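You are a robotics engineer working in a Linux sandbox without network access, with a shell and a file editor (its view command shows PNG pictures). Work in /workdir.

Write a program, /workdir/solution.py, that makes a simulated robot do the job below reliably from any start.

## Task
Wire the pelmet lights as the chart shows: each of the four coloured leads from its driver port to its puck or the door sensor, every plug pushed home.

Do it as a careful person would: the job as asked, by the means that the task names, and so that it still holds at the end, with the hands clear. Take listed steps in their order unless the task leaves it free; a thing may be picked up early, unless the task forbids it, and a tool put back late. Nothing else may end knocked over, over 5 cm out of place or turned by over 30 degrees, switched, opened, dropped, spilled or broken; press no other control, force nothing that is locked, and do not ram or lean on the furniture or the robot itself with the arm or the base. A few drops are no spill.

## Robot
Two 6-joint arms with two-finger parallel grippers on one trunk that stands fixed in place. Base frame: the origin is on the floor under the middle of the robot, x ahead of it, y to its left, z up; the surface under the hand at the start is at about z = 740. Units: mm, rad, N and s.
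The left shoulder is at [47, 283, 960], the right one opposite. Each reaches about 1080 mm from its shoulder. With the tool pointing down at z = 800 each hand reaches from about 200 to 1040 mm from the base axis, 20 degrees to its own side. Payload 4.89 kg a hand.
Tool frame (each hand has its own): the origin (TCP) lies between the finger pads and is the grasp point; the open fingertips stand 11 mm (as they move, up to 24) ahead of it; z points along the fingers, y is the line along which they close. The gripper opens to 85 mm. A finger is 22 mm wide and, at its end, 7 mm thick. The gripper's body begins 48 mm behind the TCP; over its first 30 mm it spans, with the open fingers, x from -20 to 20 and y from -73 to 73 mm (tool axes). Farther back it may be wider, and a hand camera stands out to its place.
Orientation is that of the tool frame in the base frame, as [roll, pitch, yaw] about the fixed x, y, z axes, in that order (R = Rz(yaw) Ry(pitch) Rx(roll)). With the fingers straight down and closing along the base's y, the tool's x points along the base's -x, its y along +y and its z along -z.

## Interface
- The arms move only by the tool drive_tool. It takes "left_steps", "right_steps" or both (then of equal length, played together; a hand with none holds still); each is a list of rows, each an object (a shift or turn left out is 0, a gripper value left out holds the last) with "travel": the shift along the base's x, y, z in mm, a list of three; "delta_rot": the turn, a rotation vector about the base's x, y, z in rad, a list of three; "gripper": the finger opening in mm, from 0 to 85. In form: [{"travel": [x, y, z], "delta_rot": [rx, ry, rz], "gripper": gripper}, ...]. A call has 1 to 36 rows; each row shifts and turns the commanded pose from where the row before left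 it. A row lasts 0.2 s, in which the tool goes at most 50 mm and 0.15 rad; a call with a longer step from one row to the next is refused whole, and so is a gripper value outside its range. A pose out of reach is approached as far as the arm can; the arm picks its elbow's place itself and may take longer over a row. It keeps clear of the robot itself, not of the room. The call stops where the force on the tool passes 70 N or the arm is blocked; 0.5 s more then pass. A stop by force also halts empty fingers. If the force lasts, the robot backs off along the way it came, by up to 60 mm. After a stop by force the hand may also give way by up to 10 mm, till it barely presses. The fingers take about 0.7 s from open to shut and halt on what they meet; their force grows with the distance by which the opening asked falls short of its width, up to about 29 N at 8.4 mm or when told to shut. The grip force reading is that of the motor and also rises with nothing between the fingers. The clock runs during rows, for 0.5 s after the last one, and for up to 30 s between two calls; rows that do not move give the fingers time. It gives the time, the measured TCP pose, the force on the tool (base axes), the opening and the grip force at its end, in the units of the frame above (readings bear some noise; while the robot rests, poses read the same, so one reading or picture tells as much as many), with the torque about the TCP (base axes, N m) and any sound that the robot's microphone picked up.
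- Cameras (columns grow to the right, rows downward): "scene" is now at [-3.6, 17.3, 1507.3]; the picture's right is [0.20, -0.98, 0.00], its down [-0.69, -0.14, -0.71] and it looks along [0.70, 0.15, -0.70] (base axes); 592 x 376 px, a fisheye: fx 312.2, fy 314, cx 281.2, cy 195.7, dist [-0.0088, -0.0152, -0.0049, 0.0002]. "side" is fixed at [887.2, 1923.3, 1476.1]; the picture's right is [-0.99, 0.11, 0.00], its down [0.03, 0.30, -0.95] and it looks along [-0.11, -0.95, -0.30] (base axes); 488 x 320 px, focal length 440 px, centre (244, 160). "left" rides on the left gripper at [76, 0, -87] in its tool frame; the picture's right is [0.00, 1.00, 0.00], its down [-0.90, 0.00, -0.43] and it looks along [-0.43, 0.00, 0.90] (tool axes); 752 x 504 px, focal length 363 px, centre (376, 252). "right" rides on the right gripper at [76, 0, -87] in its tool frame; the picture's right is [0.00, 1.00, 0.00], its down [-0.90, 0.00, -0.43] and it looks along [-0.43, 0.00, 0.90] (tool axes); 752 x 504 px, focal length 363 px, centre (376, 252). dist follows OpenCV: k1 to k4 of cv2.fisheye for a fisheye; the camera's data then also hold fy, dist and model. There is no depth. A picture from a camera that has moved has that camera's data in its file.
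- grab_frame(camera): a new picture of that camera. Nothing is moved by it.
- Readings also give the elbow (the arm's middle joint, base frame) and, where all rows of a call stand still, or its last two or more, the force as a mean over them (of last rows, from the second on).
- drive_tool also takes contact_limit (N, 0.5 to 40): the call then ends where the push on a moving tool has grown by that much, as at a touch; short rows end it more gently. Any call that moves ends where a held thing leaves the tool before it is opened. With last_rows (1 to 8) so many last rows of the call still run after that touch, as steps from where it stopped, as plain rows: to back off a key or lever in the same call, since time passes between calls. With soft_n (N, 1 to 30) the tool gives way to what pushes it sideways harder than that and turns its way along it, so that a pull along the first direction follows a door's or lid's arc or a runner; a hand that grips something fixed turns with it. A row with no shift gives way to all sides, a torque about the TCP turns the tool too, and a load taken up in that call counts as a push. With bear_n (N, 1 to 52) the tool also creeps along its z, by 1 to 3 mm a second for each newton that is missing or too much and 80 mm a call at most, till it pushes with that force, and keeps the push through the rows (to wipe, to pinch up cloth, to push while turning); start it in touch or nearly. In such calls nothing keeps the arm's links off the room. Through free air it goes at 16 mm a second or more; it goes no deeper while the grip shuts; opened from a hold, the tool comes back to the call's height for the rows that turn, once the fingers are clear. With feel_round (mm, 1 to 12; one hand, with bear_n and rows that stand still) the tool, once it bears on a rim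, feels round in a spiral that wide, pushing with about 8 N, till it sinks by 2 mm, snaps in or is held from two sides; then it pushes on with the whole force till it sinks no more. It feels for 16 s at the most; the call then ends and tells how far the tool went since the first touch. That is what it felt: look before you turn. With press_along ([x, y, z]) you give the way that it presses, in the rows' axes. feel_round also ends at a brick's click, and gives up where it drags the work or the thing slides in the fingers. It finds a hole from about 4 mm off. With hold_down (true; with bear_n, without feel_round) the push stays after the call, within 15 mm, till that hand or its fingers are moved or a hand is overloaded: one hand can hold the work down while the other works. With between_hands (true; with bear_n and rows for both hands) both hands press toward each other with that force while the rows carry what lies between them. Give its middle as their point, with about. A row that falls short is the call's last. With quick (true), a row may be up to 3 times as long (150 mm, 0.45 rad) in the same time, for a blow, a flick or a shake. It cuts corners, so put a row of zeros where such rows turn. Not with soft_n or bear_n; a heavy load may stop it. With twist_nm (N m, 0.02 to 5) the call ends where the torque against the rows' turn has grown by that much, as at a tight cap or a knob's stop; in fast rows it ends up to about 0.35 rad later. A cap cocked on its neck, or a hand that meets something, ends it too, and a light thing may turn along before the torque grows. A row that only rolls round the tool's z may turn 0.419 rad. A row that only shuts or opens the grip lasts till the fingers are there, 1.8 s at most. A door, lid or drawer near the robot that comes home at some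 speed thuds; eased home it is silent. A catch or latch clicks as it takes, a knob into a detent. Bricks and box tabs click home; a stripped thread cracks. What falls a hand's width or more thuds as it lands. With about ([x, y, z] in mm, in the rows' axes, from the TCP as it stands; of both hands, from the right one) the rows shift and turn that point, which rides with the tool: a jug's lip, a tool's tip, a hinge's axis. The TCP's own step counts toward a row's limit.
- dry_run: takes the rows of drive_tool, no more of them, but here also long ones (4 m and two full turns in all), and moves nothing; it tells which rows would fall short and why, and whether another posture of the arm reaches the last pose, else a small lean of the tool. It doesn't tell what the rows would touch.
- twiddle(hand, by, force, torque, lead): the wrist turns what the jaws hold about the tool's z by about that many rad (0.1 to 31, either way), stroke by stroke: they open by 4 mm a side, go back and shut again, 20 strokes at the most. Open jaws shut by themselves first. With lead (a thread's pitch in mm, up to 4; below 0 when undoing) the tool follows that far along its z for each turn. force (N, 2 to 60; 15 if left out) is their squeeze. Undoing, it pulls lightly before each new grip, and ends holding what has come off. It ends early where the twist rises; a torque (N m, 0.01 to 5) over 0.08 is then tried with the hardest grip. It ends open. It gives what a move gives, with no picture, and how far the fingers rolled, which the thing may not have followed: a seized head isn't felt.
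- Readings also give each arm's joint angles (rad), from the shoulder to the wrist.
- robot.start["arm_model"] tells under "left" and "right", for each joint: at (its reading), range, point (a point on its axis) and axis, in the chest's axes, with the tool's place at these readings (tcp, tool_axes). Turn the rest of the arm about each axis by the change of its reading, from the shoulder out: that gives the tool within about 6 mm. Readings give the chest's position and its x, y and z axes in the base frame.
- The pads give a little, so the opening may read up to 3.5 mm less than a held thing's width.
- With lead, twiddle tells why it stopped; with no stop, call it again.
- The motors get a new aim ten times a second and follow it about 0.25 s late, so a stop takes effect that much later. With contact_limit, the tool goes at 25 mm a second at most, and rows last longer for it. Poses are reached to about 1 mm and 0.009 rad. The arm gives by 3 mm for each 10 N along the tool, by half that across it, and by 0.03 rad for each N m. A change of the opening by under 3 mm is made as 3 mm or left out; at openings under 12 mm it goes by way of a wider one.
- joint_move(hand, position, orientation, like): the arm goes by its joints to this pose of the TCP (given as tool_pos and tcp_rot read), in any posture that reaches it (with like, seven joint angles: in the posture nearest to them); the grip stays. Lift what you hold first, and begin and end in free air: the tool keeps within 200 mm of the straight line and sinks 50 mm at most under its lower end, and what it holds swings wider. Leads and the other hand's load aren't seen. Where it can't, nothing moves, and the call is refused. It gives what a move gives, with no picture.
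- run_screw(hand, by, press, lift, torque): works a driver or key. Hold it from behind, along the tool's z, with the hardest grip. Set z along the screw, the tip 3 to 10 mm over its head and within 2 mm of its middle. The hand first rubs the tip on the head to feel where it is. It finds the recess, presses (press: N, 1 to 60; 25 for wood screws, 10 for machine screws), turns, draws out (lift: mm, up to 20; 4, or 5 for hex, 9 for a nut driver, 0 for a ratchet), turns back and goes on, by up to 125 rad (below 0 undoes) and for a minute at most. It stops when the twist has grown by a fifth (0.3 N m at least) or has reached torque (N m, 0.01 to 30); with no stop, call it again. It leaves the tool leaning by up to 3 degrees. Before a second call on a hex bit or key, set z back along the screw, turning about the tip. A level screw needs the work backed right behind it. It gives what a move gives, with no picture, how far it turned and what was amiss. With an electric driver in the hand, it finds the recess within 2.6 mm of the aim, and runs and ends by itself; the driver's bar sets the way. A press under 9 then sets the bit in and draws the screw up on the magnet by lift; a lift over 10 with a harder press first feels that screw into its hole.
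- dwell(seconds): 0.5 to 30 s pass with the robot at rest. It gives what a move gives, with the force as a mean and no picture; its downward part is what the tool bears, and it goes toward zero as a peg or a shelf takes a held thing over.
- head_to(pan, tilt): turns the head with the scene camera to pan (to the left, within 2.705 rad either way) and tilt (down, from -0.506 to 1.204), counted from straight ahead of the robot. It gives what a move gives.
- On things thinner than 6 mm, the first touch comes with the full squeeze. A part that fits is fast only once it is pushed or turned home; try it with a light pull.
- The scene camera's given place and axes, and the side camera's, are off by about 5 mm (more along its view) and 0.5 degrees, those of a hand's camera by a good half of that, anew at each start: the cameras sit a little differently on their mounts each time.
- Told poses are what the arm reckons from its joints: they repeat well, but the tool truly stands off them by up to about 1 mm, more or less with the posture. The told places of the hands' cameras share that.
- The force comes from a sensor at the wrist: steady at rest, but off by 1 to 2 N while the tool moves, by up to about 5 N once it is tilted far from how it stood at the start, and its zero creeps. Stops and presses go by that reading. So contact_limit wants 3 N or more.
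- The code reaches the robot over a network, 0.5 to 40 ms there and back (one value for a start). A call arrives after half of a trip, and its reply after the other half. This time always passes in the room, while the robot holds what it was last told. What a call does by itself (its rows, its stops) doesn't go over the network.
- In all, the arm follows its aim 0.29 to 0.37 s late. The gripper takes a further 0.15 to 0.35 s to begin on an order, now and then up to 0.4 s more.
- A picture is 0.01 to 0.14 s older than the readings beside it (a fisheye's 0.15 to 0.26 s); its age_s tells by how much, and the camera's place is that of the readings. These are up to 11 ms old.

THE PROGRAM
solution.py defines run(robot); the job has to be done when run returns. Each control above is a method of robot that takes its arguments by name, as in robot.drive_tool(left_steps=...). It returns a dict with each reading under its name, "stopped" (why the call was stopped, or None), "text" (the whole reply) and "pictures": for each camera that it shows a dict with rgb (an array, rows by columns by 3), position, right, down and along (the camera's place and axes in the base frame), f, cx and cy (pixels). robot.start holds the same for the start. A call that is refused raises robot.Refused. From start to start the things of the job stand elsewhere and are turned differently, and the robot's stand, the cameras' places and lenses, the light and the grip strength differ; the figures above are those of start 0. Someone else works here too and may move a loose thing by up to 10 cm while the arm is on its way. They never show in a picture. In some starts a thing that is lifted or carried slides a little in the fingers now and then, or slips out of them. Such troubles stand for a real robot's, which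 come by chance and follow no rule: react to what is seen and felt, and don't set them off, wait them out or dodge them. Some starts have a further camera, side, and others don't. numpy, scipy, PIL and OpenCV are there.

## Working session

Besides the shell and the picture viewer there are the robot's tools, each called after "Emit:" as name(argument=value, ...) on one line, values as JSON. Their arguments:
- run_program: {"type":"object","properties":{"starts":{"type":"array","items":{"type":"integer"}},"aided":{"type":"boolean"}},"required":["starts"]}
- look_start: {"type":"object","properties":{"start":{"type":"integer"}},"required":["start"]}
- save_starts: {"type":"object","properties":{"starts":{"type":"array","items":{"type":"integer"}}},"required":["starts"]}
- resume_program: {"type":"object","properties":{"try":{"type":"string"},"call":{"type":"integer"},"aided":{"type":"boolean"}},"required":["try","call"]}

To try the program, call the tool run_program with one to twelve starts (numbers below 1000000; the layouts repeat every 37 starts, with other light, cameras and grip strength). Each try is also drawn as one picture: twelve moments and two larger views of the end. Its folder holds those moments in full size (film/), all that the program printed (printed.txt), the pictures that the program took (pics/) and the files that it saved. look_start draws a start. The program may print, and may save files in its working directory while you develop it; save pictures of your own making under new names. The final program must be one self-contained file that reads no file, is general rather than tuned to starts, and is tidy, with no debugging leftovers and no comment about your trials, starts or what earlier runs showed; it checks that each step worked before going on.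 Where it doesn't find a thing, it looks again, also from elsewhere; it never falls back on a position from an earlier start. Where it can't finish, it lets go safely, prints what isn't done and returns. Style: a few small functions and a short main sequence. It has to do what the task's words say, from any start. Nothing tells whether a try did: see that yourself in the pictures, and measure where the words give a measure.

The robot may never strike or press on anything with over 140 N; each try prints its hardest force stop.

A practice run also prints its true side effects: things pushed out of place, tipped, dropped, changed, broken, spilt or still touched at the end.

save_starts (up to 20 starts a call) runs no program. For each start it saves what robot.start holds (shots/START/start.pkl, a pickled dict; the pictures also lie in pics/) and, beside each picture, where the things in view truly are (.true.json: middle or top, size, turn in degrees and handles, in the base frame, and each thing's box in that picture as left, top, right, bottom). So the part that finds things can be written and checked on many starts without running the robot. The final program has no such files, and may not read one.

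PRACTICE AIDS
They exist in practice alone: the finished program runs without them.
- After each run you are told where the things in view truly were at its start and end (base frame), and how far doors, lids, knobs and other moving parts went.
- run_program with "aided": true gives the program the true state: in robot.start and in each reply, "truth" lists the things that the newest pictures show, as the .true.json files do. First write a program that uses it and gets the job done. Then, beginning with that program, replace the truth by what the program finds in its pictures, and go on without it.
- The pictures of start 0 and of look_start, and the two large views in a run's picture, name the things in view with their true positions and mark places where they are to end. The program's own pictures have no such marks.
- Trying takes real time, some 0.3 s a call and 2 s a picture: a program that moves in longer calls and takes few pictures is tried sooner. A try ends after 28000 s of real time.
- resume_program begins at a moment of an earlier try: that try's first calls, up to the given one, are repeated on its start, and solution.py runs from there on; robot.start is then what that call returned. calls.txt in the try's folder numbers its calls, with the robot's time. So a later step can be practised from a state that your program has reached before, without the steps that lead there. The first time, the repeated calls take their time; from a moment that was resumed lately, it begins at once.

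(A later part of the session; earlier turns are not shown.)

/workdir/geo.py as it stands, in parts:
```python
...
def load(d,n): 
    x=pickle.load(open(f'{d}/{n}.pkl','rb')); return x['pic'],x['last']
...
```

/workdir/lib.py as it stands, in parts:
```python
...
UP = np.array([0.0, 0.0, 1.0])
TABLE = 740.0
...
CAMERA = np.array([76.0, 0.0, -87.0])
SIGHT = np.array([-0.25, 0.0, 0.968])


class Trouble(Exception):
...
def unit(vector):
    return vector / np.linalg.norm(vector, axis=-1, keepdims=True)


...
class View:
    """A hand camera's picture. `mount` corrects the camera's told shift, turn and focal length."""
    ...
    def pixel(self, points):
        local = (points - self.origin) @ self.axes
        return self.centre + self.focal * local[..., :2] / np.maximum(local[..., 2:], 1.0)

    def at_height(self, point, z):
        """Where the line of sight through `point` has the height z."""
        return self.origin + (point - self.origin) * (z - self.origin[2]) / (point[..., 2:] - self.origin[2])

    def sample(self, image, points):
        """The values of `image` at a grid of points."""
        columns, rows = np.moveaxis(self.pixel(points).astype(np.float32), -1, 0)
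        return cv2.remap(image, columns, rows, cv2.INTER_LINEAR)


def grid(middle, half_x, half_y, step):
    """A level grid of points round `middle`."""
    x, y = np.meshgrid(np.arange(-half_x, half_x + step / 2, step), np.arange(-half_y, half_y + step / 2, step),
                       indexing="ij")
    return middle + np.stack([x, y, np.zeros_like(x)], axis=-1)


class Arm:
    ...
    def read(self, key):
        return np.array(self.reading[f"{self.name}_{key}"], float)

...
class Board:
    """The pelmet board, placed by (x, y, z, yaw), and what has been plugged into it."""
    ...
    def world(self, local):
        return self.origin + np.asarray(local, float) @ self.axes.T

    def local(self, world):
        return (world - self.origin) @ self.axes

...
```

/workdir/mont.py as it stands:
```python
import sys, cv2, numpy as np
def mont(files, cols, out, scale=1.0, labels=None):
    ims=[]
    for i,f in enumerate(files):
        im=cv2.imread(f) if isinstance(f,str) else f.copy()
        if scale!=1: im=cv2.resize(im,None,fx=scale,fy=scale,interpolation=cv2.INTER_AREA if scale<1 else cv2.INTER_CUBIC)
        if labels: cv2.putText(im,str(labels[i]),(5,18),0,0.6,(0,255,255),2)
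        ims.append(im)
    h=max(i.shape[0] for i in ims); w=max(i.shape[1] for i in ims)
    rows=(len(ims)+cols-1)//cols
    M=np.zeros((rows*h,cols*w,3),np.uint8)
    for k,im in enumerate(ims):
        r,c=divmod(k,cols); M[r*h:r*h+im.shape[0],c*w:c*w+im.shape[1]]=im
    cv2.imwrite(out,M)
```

View /workdir/viz/a.png

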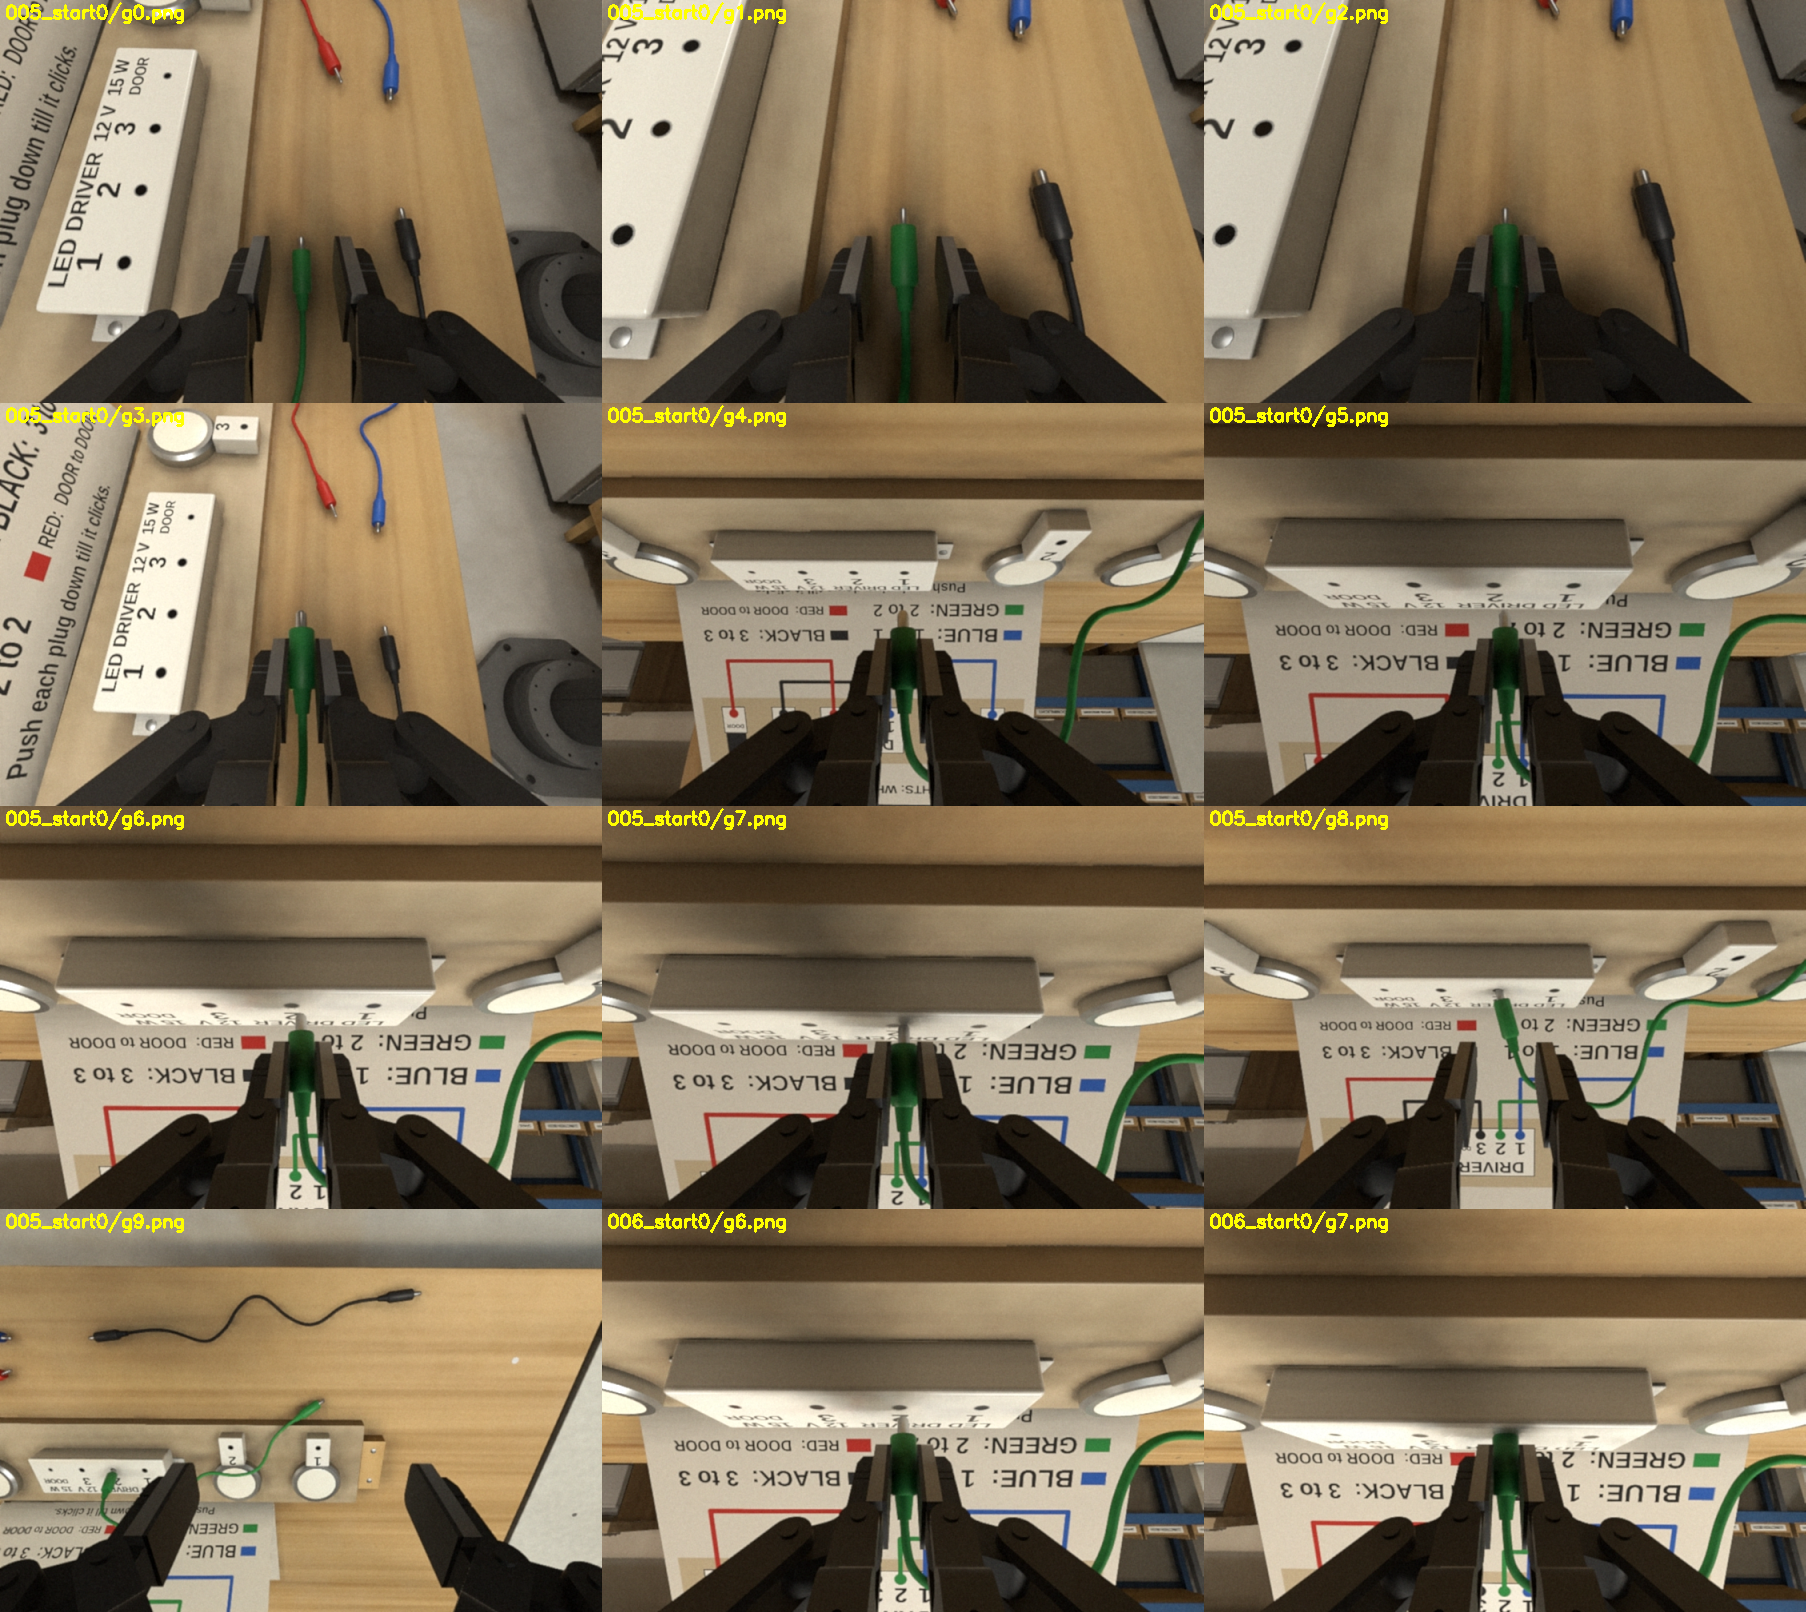

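```bash
cd /workdir && cat > t1.py <<'EOF'
from lib import *
from mont import mont
import pickle,sys,glob
def ramp(x,w): return np.clip(0.5+x/w,0,1)
def tints(rgb,wood):
    r,g,b=np.moveaxis(np.log((cv2.GaussianBlur(rgb.astype(np.float32),(0,0),0.7)+8)/(wood+8)),-1,0).astype(np.float32)
    light,red,blue=(r+g+b)/3,r-g,b-g
    m={"red":ramp(red-0.42,.5),"green":ramp(-0.48-red,.5)*ramp(0.25-blue,.3),"blue":ramp(blue-0.55,.4)*ramp(-0.25-red,.3)}
    m["black"]=ramp(-0.5-light,.4)*ramp(blue-0.08,.2)*(1-np.maximum.reduce(list(m.values())))
    return m
COL={'red':(0,0,255),'green':(0,255,0),'blue':(255,80,0),'black':(255,255,255)}
if __name__=='__main__':
  ims=[];L=[]
  for f in sorted(glob.glob('runs/01[12]_start*/survey.pkl')):
    d=pickle.load(open(f,'rb')); b=Board(d['board']); st=int(f.split('start')[1].split('/')[0])
    row=[]
    for k in (0,2):
        p,m=d['views'][k]; v=View(p,m); G=grid(b.world((-60,270*(1 if k<2 else -1),6)),150,310,1.3)
        wood=np.median(v.sample(v.rgb,grid(b.world((-110,270*(1 if k<2 else -1),0)),70,200,4)).reshape(-1,3),0)
        M=tints(v.rgb,wood); im=sum(M[c][...,None]*np.array(COL[c]) for c in M).clip(0,255).astype(np.uint8)
        row.append(v.sample(im,G)[::-1,::-1].copy())
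    ims.append(np.hstack(row)); L.append('%d %s'%(st,d['board'][:2].round()))
  mont(ims[:10],2,'viz/a.png',1,L)
EOF
python3 t1.py
```

```text
(no output)
```

View /workdir/viz/a.png

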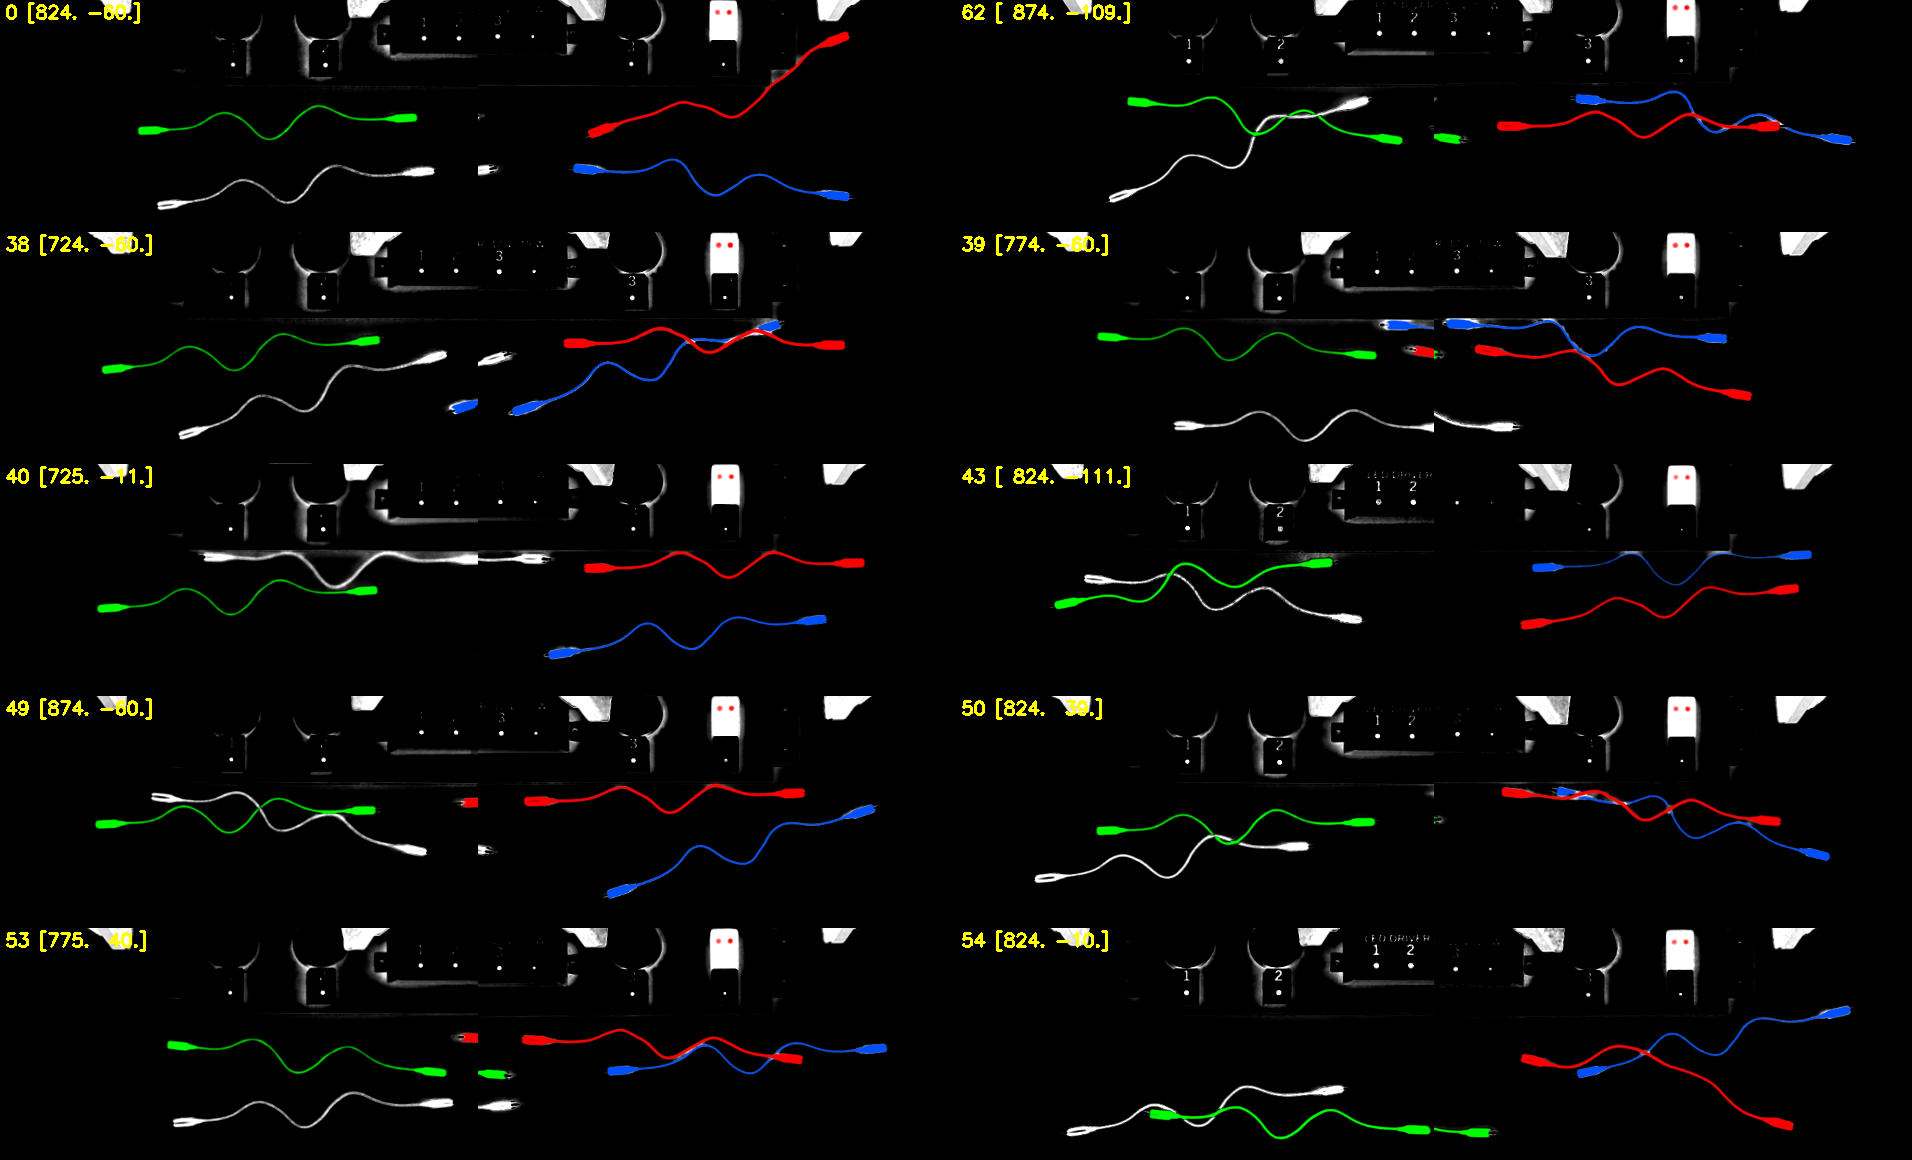

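```bash
cd /workdir && cat > t2.py <<'EOF'
from t1 import *
ims=[];L=[]
for f in sorted(glob.glob('runs/01[12]_start*/survey.pkl')):
    d=pickle.load(open(f,'rb')); b=Board(d['board']); st=int(f.split('start')[1].split('/')[0])
    if st not in(0,40,50,62,72,49): continue
    p,m=d['views'][0]; v=View(p,m); G=grid(b.world((-70,200,6)),90,250,0.8)
    wood=np.median(v.sample(v.rgb,grid(b.world((-110,270,0)),70,200,4)).reshape(-1,3),0)
    r,g,bl=np.moveaxis(np.log((cv2.GaussianBlur(v.rgb.astype(np.float32),(0,0),0.7)+8)/(wood+8)),-1,0).astype(np.float32)
    M=tints(v.rgb,wood); oth=np.maximum.reduce([M[c] for c in('red','green','blue')])
    A=ramp(-0.8-r,0.5)*(1-oth)
    lin=(v.rgb.astype(np.float32)/wood).astype(np.float32); lin=cv2.GaussianBlur(lin,(0,0),.7)
    B=ramp(-0.8-r+0.6*np.clip(bl-r-0.3,-.3,.2),0.5)*(1-oth)
    f=lambda X: cv2.cvtColor(v.sample((X*255).clip(0,255).astype(np.uint8),G)[::-1,::-1].copy(),cv2.COLOR_GRAY2BGR)
    ims+=[v.sample(v.rgb,G)[::-1,::-1,::-1].copy(),f(A),f(B)]
mont(ims,3,'viz/a.png',1)
EOF
python3 t2.py
```

```text
(no output)
```

View /workdir/viz/a.png

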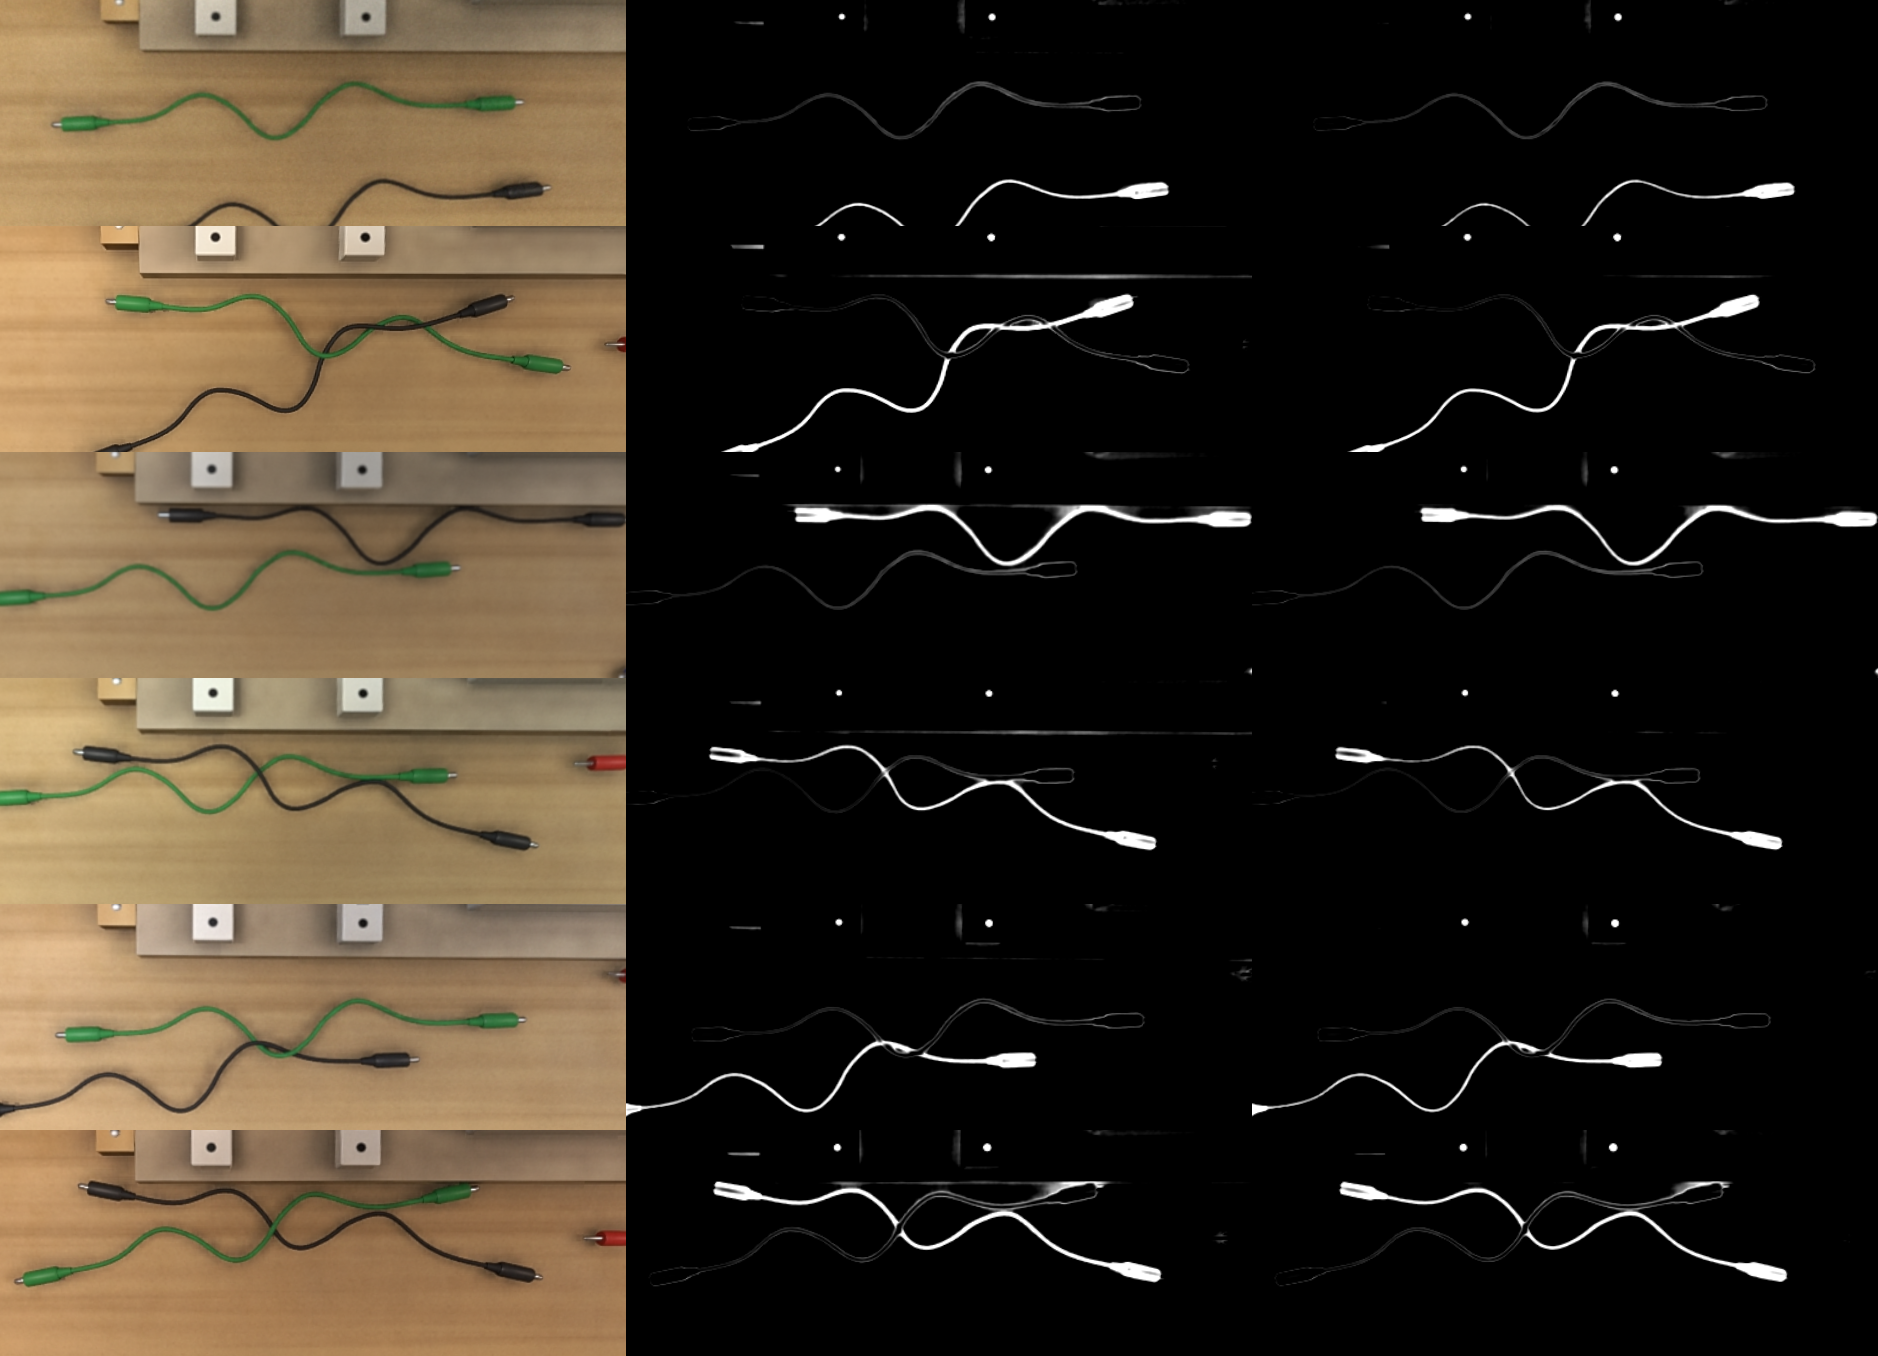

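```bash
cd /workdir && python3 - <<'EOF'
import re
s=open('src/p1.py').read()
s=s.replace('''        return cv2.remap(image, columns, rows, cv2.INTER_LINEAR)
''','''        return cv2.remap(image, columns, rows, cv2.INTER_LINEAR)

    def shows(self, points):
        """Whether points lie in the part of the picture that the open fingers leave free."""
        columns, rows = np.moveaxis(self.pixel(points), -1, 0)
        return (columns > 8) & (columns < self.rgb.shape[1] - 8) & (rows > 8) & (rows < FINGER_ROW)
''')
s=s.replace('''SIGHT = np.array([-0.25, 0.0, 0.968])
''','''SIGHT = np.array([-0.25, 0.0, 0.968])
FINGER_ROW = 312
''')
open('src/p1.py','w').write(s)
EOF
cat > src/p3.py <<'EOF'

def ramp(value, width):
    return np.clip(0.5 + value / width, 0, 1)


def tints(rgb, wood):
    """For each lead, how much each pixel looks like it; colours are taken relative to the table's wood."""
    smooth = cv2.GaussianBlur(rgb.astype(np.float32), (0, 0), 0.7)
    r, g, b = np.moveaxis(np.log((smooth + 8) / (wood + 8)).astype(np.float32), -1, 0)
    maps = {"red": ramp(r - g - 0.42, 0.5),
            "green": ramp(g - r - 0.48, 0.5) * ramp(g - b + 0.25, 0.3),
            "blue": ramp(b - g - 0.55, 0.4) * ramp(g - r - 0.25, 0.3)}
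    coloured = cv2.dilate(np.maximum.reduce(list(maps.values())), np.ones((3, 3)))
    dark = ramp(0.6 * np.clip(b - r - 0.3, -0.3, 0.2) - r - 0.78, 0.5) * (1 - coloured)
    return {**maps, "black": cv2.morphologyEx(dark, cv2.MORPH_CLOSE, np.ones((3, 3)))}


def plug_outline():
    """Points just inside (+1) and outside (-1) a plug's outline: (along, across, bulge, margin, sign)."""
    half = [(along, across, 0, 0, sign) for along in (-10, -5, 0, 5, 10)
            for across, sign in ((2, 1), (4.8, 1), (7.3, -1), (9, -1))]
    half += [(13.5, across, bulge, -1.4 * sign, sign) for across, bulge in ((2, 5.6), (4, 4.4)) for sign in (1, -1)]
    half += [(along, across, 0, 0, sign) for along in (-17, -21) for across, sign in ((2, 1), (5.3, -1))]
    half += [(along, across, 0, 0, sign) for along in (-27, -33) for across, sign in ((0.3, 1), (4, -1))]
    half += [(13.5, 2, 6, margin, -1) for margin in (5, 9, 13)]
    return np.vstack([half, np.multiply(half, (1, -1, 1, 1, 1))]).T


def plug_match(view, colour, middles, axes):
    """How well plugs with these barrel middles and pin directions fit the view, from 0 to 1."""
    along, across, bulge, margin, sign = plug_outline()[..., None]
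    sight = unit(middles - view.origin)
    sideways = unit(np.cross(axes, sight))
    forward = np.cross(sight, sideways)
    end_on = np.abs(np.sum(axes * sight, axis=1))[:, None, None]
    points = (middles[:, None] + along * axes[:, None] + across * sideways[:, None]
              + (bulge * end_on + margin) * forward[:, None])
    values = view.sample(view.tints[colour], points)
    return values[:, sign[:, 0] > 0].mean(axis=1) - values[:, sign[:, 0] < 0].mean(axis=1)


class Plug:
    """A plug: its barrel's middle, the way its pin points, and how well it fits the pictures."""

    def __init__(self, colour, middle, axis, match=0.0):
        self.colour, self.middle, self.axis, self.match = colour, middle, unit(axis), match

    def fitted(self, views, shift, turn):
        """The plug near this one that fits the views best, found by an ever narrower random search."""
        random = np.random.default_rng(0)
        mean, spread = np.r_[self.middle, self.axis], np.diag([shift] * 3 + [turn] * 3) ** 2.0
        for _ in range(14):
            tries = random.multivariate_normal(mean, spread, 300)
            tries[:, 3:] = unit(tries[:, 3:])
            matches = np.mean([plug_match(view, self.colour, tries[:, :3], tries[:, 3:]) for view in views], axis=0)
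            sunk = np.maximum(TABLE + 5 - tries[:, 2] + 13 * np.abs(tries[:, 5]), 0)
            best = tries[np.argsort(0.02 * sunk - matches)[:40]]
            mean, spread = best.mean(axis=0), 0.3 * spread + 0.8 * np.cov(best.T)
        match = min(plug_match(view, self.colour, mean[None, :3], unit(mean[None, 3:]))[0] for view in views)
        return Plug(self.colour, mean[:3], mean[3:], match)


def find_plugs(views, colour, area):
    """The plugs of one colour that all the views show over a level grid of points, the clearest first."""
    first = views[0]
    thick = cv2.GaussianBlur(first.sample(first.tints[colour], area) * first.shows(area), (0, 0), 3.0)
    peaks = np.argwhere((thick > 0.62) & (thick == ndimage.maximum_filter(thick, 21)))
    heights, azimuths, slopes = (part.ravel() for part in np.meshgrid(
        TABLE + np.arange(6, 110, 4), np.arange(0, 2 * np.pi, 0.2), (0.0, -0.6, -1.5)))
    axes = unit(np.stack([np.cos(azimuths), np.sin(azimuths), slopes], axis=1))
    plugs = []
    for i, j in peaks:
        middles = first.at_height(area[i, j], heights[:, None])
        k = np.argmax(sum(plug_match(view, colour, middles, axes) for view in views))
        plug = Plug(colour, middles[k], axes[k]).fitted(views, 3.0, 0.15)
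        if plug.match > 0.55 and all(view.shows(plug.middle) for view in views):
            plugs.append(plug)
    plugs.sort(key=lambda plug: -plug.match)
    return [plug for k, plug in enumerate(plugs)
            if all(np.linalg.norm(plug.middle - other.middle) > 15 for other in plugs[:k])]

EOF
cat src/p1.py src/p2.py src/p3.py > lib.py
cat > t3.py <<'EOF'
from lib import *
import pickle,sys,glob,json,time
np.set_printoptions(precision=2,suppress=True,linewidth=200)
for f in sorted(glob.glob('runs/01[12]_start*/survey.pkl')):
    d=pickle.load(open(f,'rb')); b=Board(d['board']); st=int(f.split('start')[1].split('/')[0]); t0=time.time()
    T=[t for c in('left','right') for t in json.load(open(f'shots/{st%37}/pics/000_{c}.true.json'))['things'] if 'plug' in t['name']]
    out=[]
    for k,side in((0,1),(2,-1)):
        vs=[View(*d['views'][k+i]) for i in(0,1)]
        wood=np.median(vs[0].sample(vs[0].rgb,grid(b.world((-110,270*side,0)),70,200,4)).reshape(-1,3),0)
        for v in vs: v.tints=tints(v.rgb,wood)
        for c in('red','green','blue','black'):
            for p in find_plugs(vs,c,grid(b.world((-50,270*side,6)),160,330,1.0)):
                e=''
                for t in T:
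                    if c in t['name'] and np.linalg.norm(p.middle-t['centre'])<15:
                        dd=np.array(t['centre'])-p.middle; e='E(%.1f %.1f %.1f)'%(dd@p.axis,dd@np.cross(UP,p.axis),dd[2])
                l=b.local(p.middle); out.append('%s %d,%d,%.1f p%.0f m%.2f %s'%(c[:3],l[0],l[1],l[2],np.degrees(p.axis[2]),p.match,e))
    print(st,len(out),'%.1fs'%(time.time()-t0),' | '.join(out))
EOF
python3 t3.py
```

```text
0 10 1.6s gre -61,56,6.4 p-0 m0.85 E(-0.3 -0.1 0.9) | gre -79,385,6.7 p-1 m0.84 E(3.0 1.9 0.6) | bla -131,34,6.3 p-0 m0.92 E(0.1 -0.2 1.0) | bla -175,359,7.3 p-7 m0.74 E(3.8 2.3 0.0) | red -78,-118,6.9 p0 m0.97 E(0.9 1.0 0.4) | red 39,-424,7.7 p0 m0.95 E(7.9 -0.6 -0.4) | gre -62,60,9.2 p13 m0.85 E(2.7 0.2 -1.9) | blu -129,-100,6.9 p-1 m0.93 E(-1.4 0.5 0.4) | blu -162,-426,6.7 p-1 m0.93 E(5.4 -0.9 0.6) | bla -131,36,7.5 p5 m0.89 E(1.4 -0.3 -0.2)
62 11 2.0s red -74,-62,6.4 p3 m0.97 E(5.4 1.0 -1.1) | gre -89,17,5.7 p-5 m0.94 E(-0.8 -1.6 -0.3) | gre -41,343,5.6 p-1 m0.94 E(1.8 2.9 -0.3) | bla -43,61,5.9 p-6 m0.93 E(-1.8 -1.5 0.4) | bla -163,366,5.9 p-6 m0.86 E(2.3 1.9 -0.5) | red -73,-58,6.4 p-0 m0.99 E(1.9 2.1 -1.1) | red -73,-393,7.2 p3 m0.99 E(2.5 -3.7 -0.9) | gre -89,22,5.9 p7 m0.91 E(4.7 -1.6 -0.5) | blu -38,-158,6.9 p3 m0.95 E(-1.0 2.8 -1.5) | blu -89,-485,5.9 p-1 m0.94 E(1.5 -4.2 -0.6) | bla -43,64,6.2 p6 m0.86 E(1.9 -2.4 0.1)
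38 9 2.2s gre -51,102,5.5 p-0 m0.89 E(0.2 0.9 0.4) | gre -86,432,5.4 p-2 m0.84 E(0.0 -0.1 0.5) | blu -135,-20,12.1 p-33 m0.70 E(4.9 -0.7 -6.2) | bla -72,17,5.4 p-2 m0.87 E(1.0 0.8 0.5) | bla -168,327,10.1 p18 m0.56 E(-7.1 0.7 -4.2) | red -53,-87,5.6 p2 m0.98 E(1.2 -0.9 0.3) | red -56,-420,6.7 p2 m0.98 E(3.2 -0.5 -0.8) | blu -137,-21,5.8 p-0 m0.97 E(-1.2 -1.0 0.1) | bla -73,18,5.3 p2 m0.93 E(2.2 1.7 0.6)
39 12 4.5s red -64,-30,6.4 p7 m0.89 E(4.0 -2.1 -0.7) | gre -68,50,5.5 p-3 m0.86 E(-0.6 0.9 0.3) | gre -45,381,5.2 p-1 m0.81 E(0.7 0.4 0.6) | blu -30,5,8.3 p9 m0.86 E(0.4 -1.0 -2.6) | bla -161,282,6.3 p2 m0.88 E(0.7 -0.4 -0.5) | red -120,-356,6.3 p1 m0.99 E(2.0 0.0 -0.5) | red -63,-29,5.6 p-0 m0.99 E(3.0 -1.0 0.2) | gre -68,49,9.4 p-29 m0.75 E(3.1 -1.0 -3.7) | blu -29,6,6.8 p-1 m0.97 E(0.4 -0.2 -1.0) | blu -47,-324,5.9 p-10 m0.85 E(0.9 0.4 -0.1) | bla -162,-50,6.9 p7 m0.96 E(-1.4 0.4 -1.1) | bla 43,-268,35.4 p20 m0.63 
40 8 2.2s gre -73,105,5.0 p-3 m0.85 E(-1.0 -0.8 -0.0) | gre -96,438,5.4 p-3 m0.83 E(-0.4 2.5 -0.4) | bla -31,300,14.0 p-33 m0.56 E(6.1 0.4 -9.1) | red -37,-445,5.7 p4 m0.97 E(1.8 -0.6 -0.7) | red -44,-113,5.7 p4 m0.96 E(2.9 0.9 -0.7) | blu -155,-67,5.3 p-2 m0.95 E(0.7 0.1 -0.3) | blu -111,-397,5.4 p1 m0.93 E(-1.0 -1.2 -0.4) | bla -32,-30,5.1 p4 m0.67 E(-0.1 -0.4 -0.1)
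43 8 2.3s gre -90,436,5.5 p-2 m0.95 E(0.7 0.7 0.4) | gre -37,107,4.9 p0 m0.95 E(-1.7 1.3 0.9) | bla -109,70,4.9 p0 m0.97 E(-1.1 1.3 0.9) | bla -60,392,5.1 p-0 m0.59 E(-7.3 -0.6 0.8) | red -117,-89,6.6 p1 m0.95 E(3.4 -1.1 -0.7) | red -71,-417,6.1 p0 m0.93  | blu -43,-102,5.4 p-2 m0.78 E(1.1 -1.3 0.4) | blu -26,-434,5.2 p-2 m0.76 
49 9 2.3s red -47,-37,6.5 p5 m0.94  | gre -57,108,5.5 p-1 m0.91 E(-0.6 1.5 0.8) | gre -75,440,5.7 p-1 m0.90 E(1.1 -0.1 0.6) | bla -109,43,6.0 p-3 m0.86 E(-0.1 2.2 0.3) | red -35,-368,6.9 p4 m0.98 E(1.5 1.0 -0.6) | red -46,-36,6.3 p-1 m0.97  | blu -162,-142,7.3 p1 m0.95 E(0.5 -1.1 -1.0) | blu -59,-457,7.1 p-3 m0.92  | bla -108,42,6.6 p5 m0.94 E(-1.1 1.3 -0.3)
50 9 3.5s red -37,-62,6.9 p5 m0.94 E(2.6 -2.5 -0.3) | gre -72,53,6.0 p-1 m0.91 E(0.1 1.1 0.6) | gre -84,382,6.1 p-1 m0.91 E(0.9 0.9 0.6) | bla -104,138,5.8 p0 m0.97 E(-0.0 0.8 0.9) | bla -146,462,5.3 p-4 m0.82 E(-1.1 1.5 1.4) | red -70,-394,6.2 p-0 m0.98 E(1.4 -0.1 0.5) | red -35,-63,5.8 p1 m0.97 E(3.5 -0.5 0.8) | gre -72,53,8.3 p12 m0.82 E(-0.6 1.0 -1.7) | blu -114,-456,6.4 p-2 m0.90 E(-0.3 0.1 0.3)
53 12 3.4s red -54,-35,8.4 p-29 m0.69 E(-1.1 1.5 -2.9) | gre -97,17,4.8 p-1 m0.85 E(0.1 -0.3 0.8) | gre -61,348,4.9 p2 m0.85 E(-0.5 -0.9 0.6) | bla -138,9,4.8 p-1 m0.93 E(0.2 0.7 0.7) | red -79,-366,5.3 p0 m0.98 E(1.9 -2.7 0.2) | red -53,-33,4.8 p1 m0.98 E(1.4 -0.9 0.7) | gre -97,20,5.9 p6 m0.86 E(3.2 0.7 -0.4) | blu -93,-142,4.7 p0 m0.92 E(-0.2 0.5 0.9) | blu -67,-474,4.9 p1 m0.91 E(-0.2 -3.7 0.7) | bla -138,9,5.1 p2 m0.95 E(0.6 1.3 0.4) | bla 43,-290,37.0 p19 m0.62  | bla 33,-268,48.6 p-57 m0.56 
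54 9 3.7s gre -151,314,7.0 p1 m0.98 E(-0.4 -0.7 -1.7) | gre -172,-16,6.9 p-0 m0.97 E(1.0 0.2 -1.6) | bla -120,93,5.8 p1 m0.97 E(0.4 1.2 -0.5) | bla -172,421,5.5 p-5 m0.82 E(0.4 -0.9 -0.2) | red -163,-409,7.3 p-1 m0.99 E(3.1 -1.1 -2.0) | red -80,-88,6.0 p-1 m0.97 E(2.6 -1.6 -0.7) | gre -173,-17,8.0 p9 m0.89 E(-0.0 1.5 -2.7) | blu -95,-160,6.4 p0 m0.90 E(-0.2 -0.4 -1.2) | blu -19,-483,6.5 p1 m0.88 E(1.4 -1.5 -1.2)
61 11 3.8s gre -33,92,6.0 p3 m0.95 E(0.5 -1.0 -0.3) | gre -35,424,6.3 p1 m0.92 E(0.1 0.8 -0.6) | blu -131,-50,15.6 p-48 m0.64 E(13.2 0.8 -9.9) | bla -122,17,5.7 p-1 m0.96 E(0.8 -1.0 0.0) | bla -126,349,6.0 p3 m0.96 E(-0.6 1.2 -0.2) | red -117,-414,6.3 p0 m1.00 E(2.5 -2.3 -0.5) | red -83,-91,6.7 p-1 m0.98 E(1.6 1.0 0.1) | blu -131,-59,6.2 p4 m0.97 E(0.0 0.4 -0.4) | blu -27,-371,6.8 p2 m0.94 E(0.2 -2.9 -1.0) | bla -122,17,6.7 p7 m0.95 E(-0.1 -0.2 -0.9) | bla 42,-268,36.9 p22 m0.64 
66 10 1.7s gre -64,398,6.0 p2 m0.96 E(-0.9 0.5 -0.2) | gre -95,66,4.9 p-0 m0.96 E(0.2 -0.6 0.9) | blu -155,-6,6.0 p5 m0.92 E(2.3 0.8 -0.2) | bla -86,146,5.1 p1 m0.92 E(-0.2 -0.6 0.7) | bla -60,478,4.9 p0 m0.88 E(0.0 0.9 0.9) | red -47,-132,5.2 p1 m0.95 E(2.4 0.6 0.6) | red 8,-460,5.4 p2 m0.94 E(2.2 -3.8 0.4) | gre -97,61,9.9 p-33 m0.71 E(6.5 -0.8 -4.1) | blu -156,-5,5.4 p-3 m0.90 E(0.6 -0.2 0.4) | blu -133,-336,5.5 p3 m0.88 E(-0.4 -2.2 0.3)
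70 12 2.5s red -128,27,7.1 p5 m0.97 E(3.8 -0.5 -1.0) | gre -63,362,6.7 p1 m0.93 E(1.2 1.4 -0.7) | gre -44,30,6.2 p-5 m0.92 E(-1.1 0.1 -0.2) | blu -107,-45,11.4 p-28 m0.77 E(3.7 0.9 -5.4) | bla -94,40,6.5 p-2 m0.97 E(0.3 0.8 -0.4) | bla -139,368,6.6 p-6 m0.90 E(2.0 1.9 -0.6) | red -107,-304,7.9 p2 m0.99 E(1.3 0.2 -1.9) | red -128,25,7.9 p-2 m0.97 E(5.3 -0.6 -1.9) | gre -45,32,8.5 p13 m0.88 E(0.0 0.9 -2.5) | blu -121,-378,7.0 p-4 m0.95 E(0.1 -0.2 -1.0) | blu -106,-47,9.6 p-20 m0.85 E(2.0 -0.0 -3.6) | bla -94,39,6.1 p3 m0.93 E(-0.8 1.2 -0.1)
72 11 3.7s red -67,-44,5.6 p3 m0.95 E(1.3 -0.5 0.4) | gre -95,415,6.3 p1 m0.95 E(-1.3 -0.7 -0.4) | gre -31,90,7.2 p1 m0.95 E(2.5 -0.7 -1.3) | bla -93,39,5.1 p-1 m0.97 E(2.2 0.8 0.8) | bla -27,364,5.6 p3 m0.91 E(-0.3 -1.1 0.3) | red -69,-376,6.1 p1 m0.96 E(4.0 -2.3 -0.1) | red -67,-44,5.3 p-1 m0.94 E(0.3 -1.0 0.7) | blu -115,-121,5.2 p-1 m0.86 E(-0.9 -0.4 0.8) | blu -105,-453,5.0 p-0 m0.83 E(1.6 -2.4 1.0) | bla -95,35,9.6 p-34 m0.71 E(4.0 -1.3 -3.7) | bla 42,-289,39.3 p18 m0.60 
```

```bash
cd /workdir && cat > t4.py <<'EOF'
from lib import *
from mont import mont
import pickle,sys,glob,json,time
np.set_printoptions(precision=2,suppress=True,linewidth=200)
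ims=[]
for f in sorted(glob.glob('runs/01[12]_start*/survey.pkl')):
    d=pickle.load(open(f,'rb')); b=Board(d['board']); st=int(f.split('start')[1].split('/')[0]); t0=time.time()
    if st not in(38,40,43,49,53,0): continue
    T=[t for c in('left','right') for t in json.load(open(f'shots/{st%37}/pics/000_{c}.true.json'))['things'] if 'black lighting' in t['name']]
    c=np.array(T[0]['corners']); e=c[c[:,1].argmax()]+[0,20,0]
    vs=[View(*d['views'][i]) for i in(0,1)]
    wood=np.median(vs[0].sample(vs[0].rgb,grid(b.world((-110,270,0)),70,200,4)).reshape(-1,3),0)
    for v in vs:
        v.tints=tints(v.rgb,wood); G=grid(e,20,40,0.2)
        ims+=[v.sample(v.rgb,G)[::-1,::-1,::-1].copy(),cv2.cvtColor((v.sample(v.tints['black'],G)*255).astype(np.uint8)[::-1,::-1].copy(),cv2.COLOR_GRAY2BGR)]
    if st in(40,49):
        L=np.log((v.sample(v.rgb,grid(e,12,0,1.5))[:,0]+8.)/(wood+8)); print(st,wood,'r',L[:,0],'b-r',L[:,2]-L[:,0])
mont(ims,4,'viz/a.png',1)
EOF
python3 t4.py
```

```text
40 [155. 127.  91.] r [ 0.02 -0.03 -0.09 -0.14 -0.19 -0.39 -0.98 -1.43 -1.38 -1.18 -0.89 -0.79 -0.97 -1.22 -1.4  -1.51 -1.51] b-r [ 0.02  0.   -0.01  0.02  0.05  0.07  0.05  0.24  0.4   0.46  0.48  0.5   0.53  0.54  0.42  0.25  0.09]
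49 [162. 139.  96.] r [ 0.22  0.21  0.12 -0.16 -0.45 -1.02 -1.2  -1.11 -0.81 -0.4  -0.32 -0.72 -1.06 -0.23  0.2   0.22  0.23] b-r [0.03 0.03 0.05 0.05 0.1  0.14 0.37 0.46 0.45 0.47 0.48 0.45 0.2  0.07 0.07 0.01 0.01]
```

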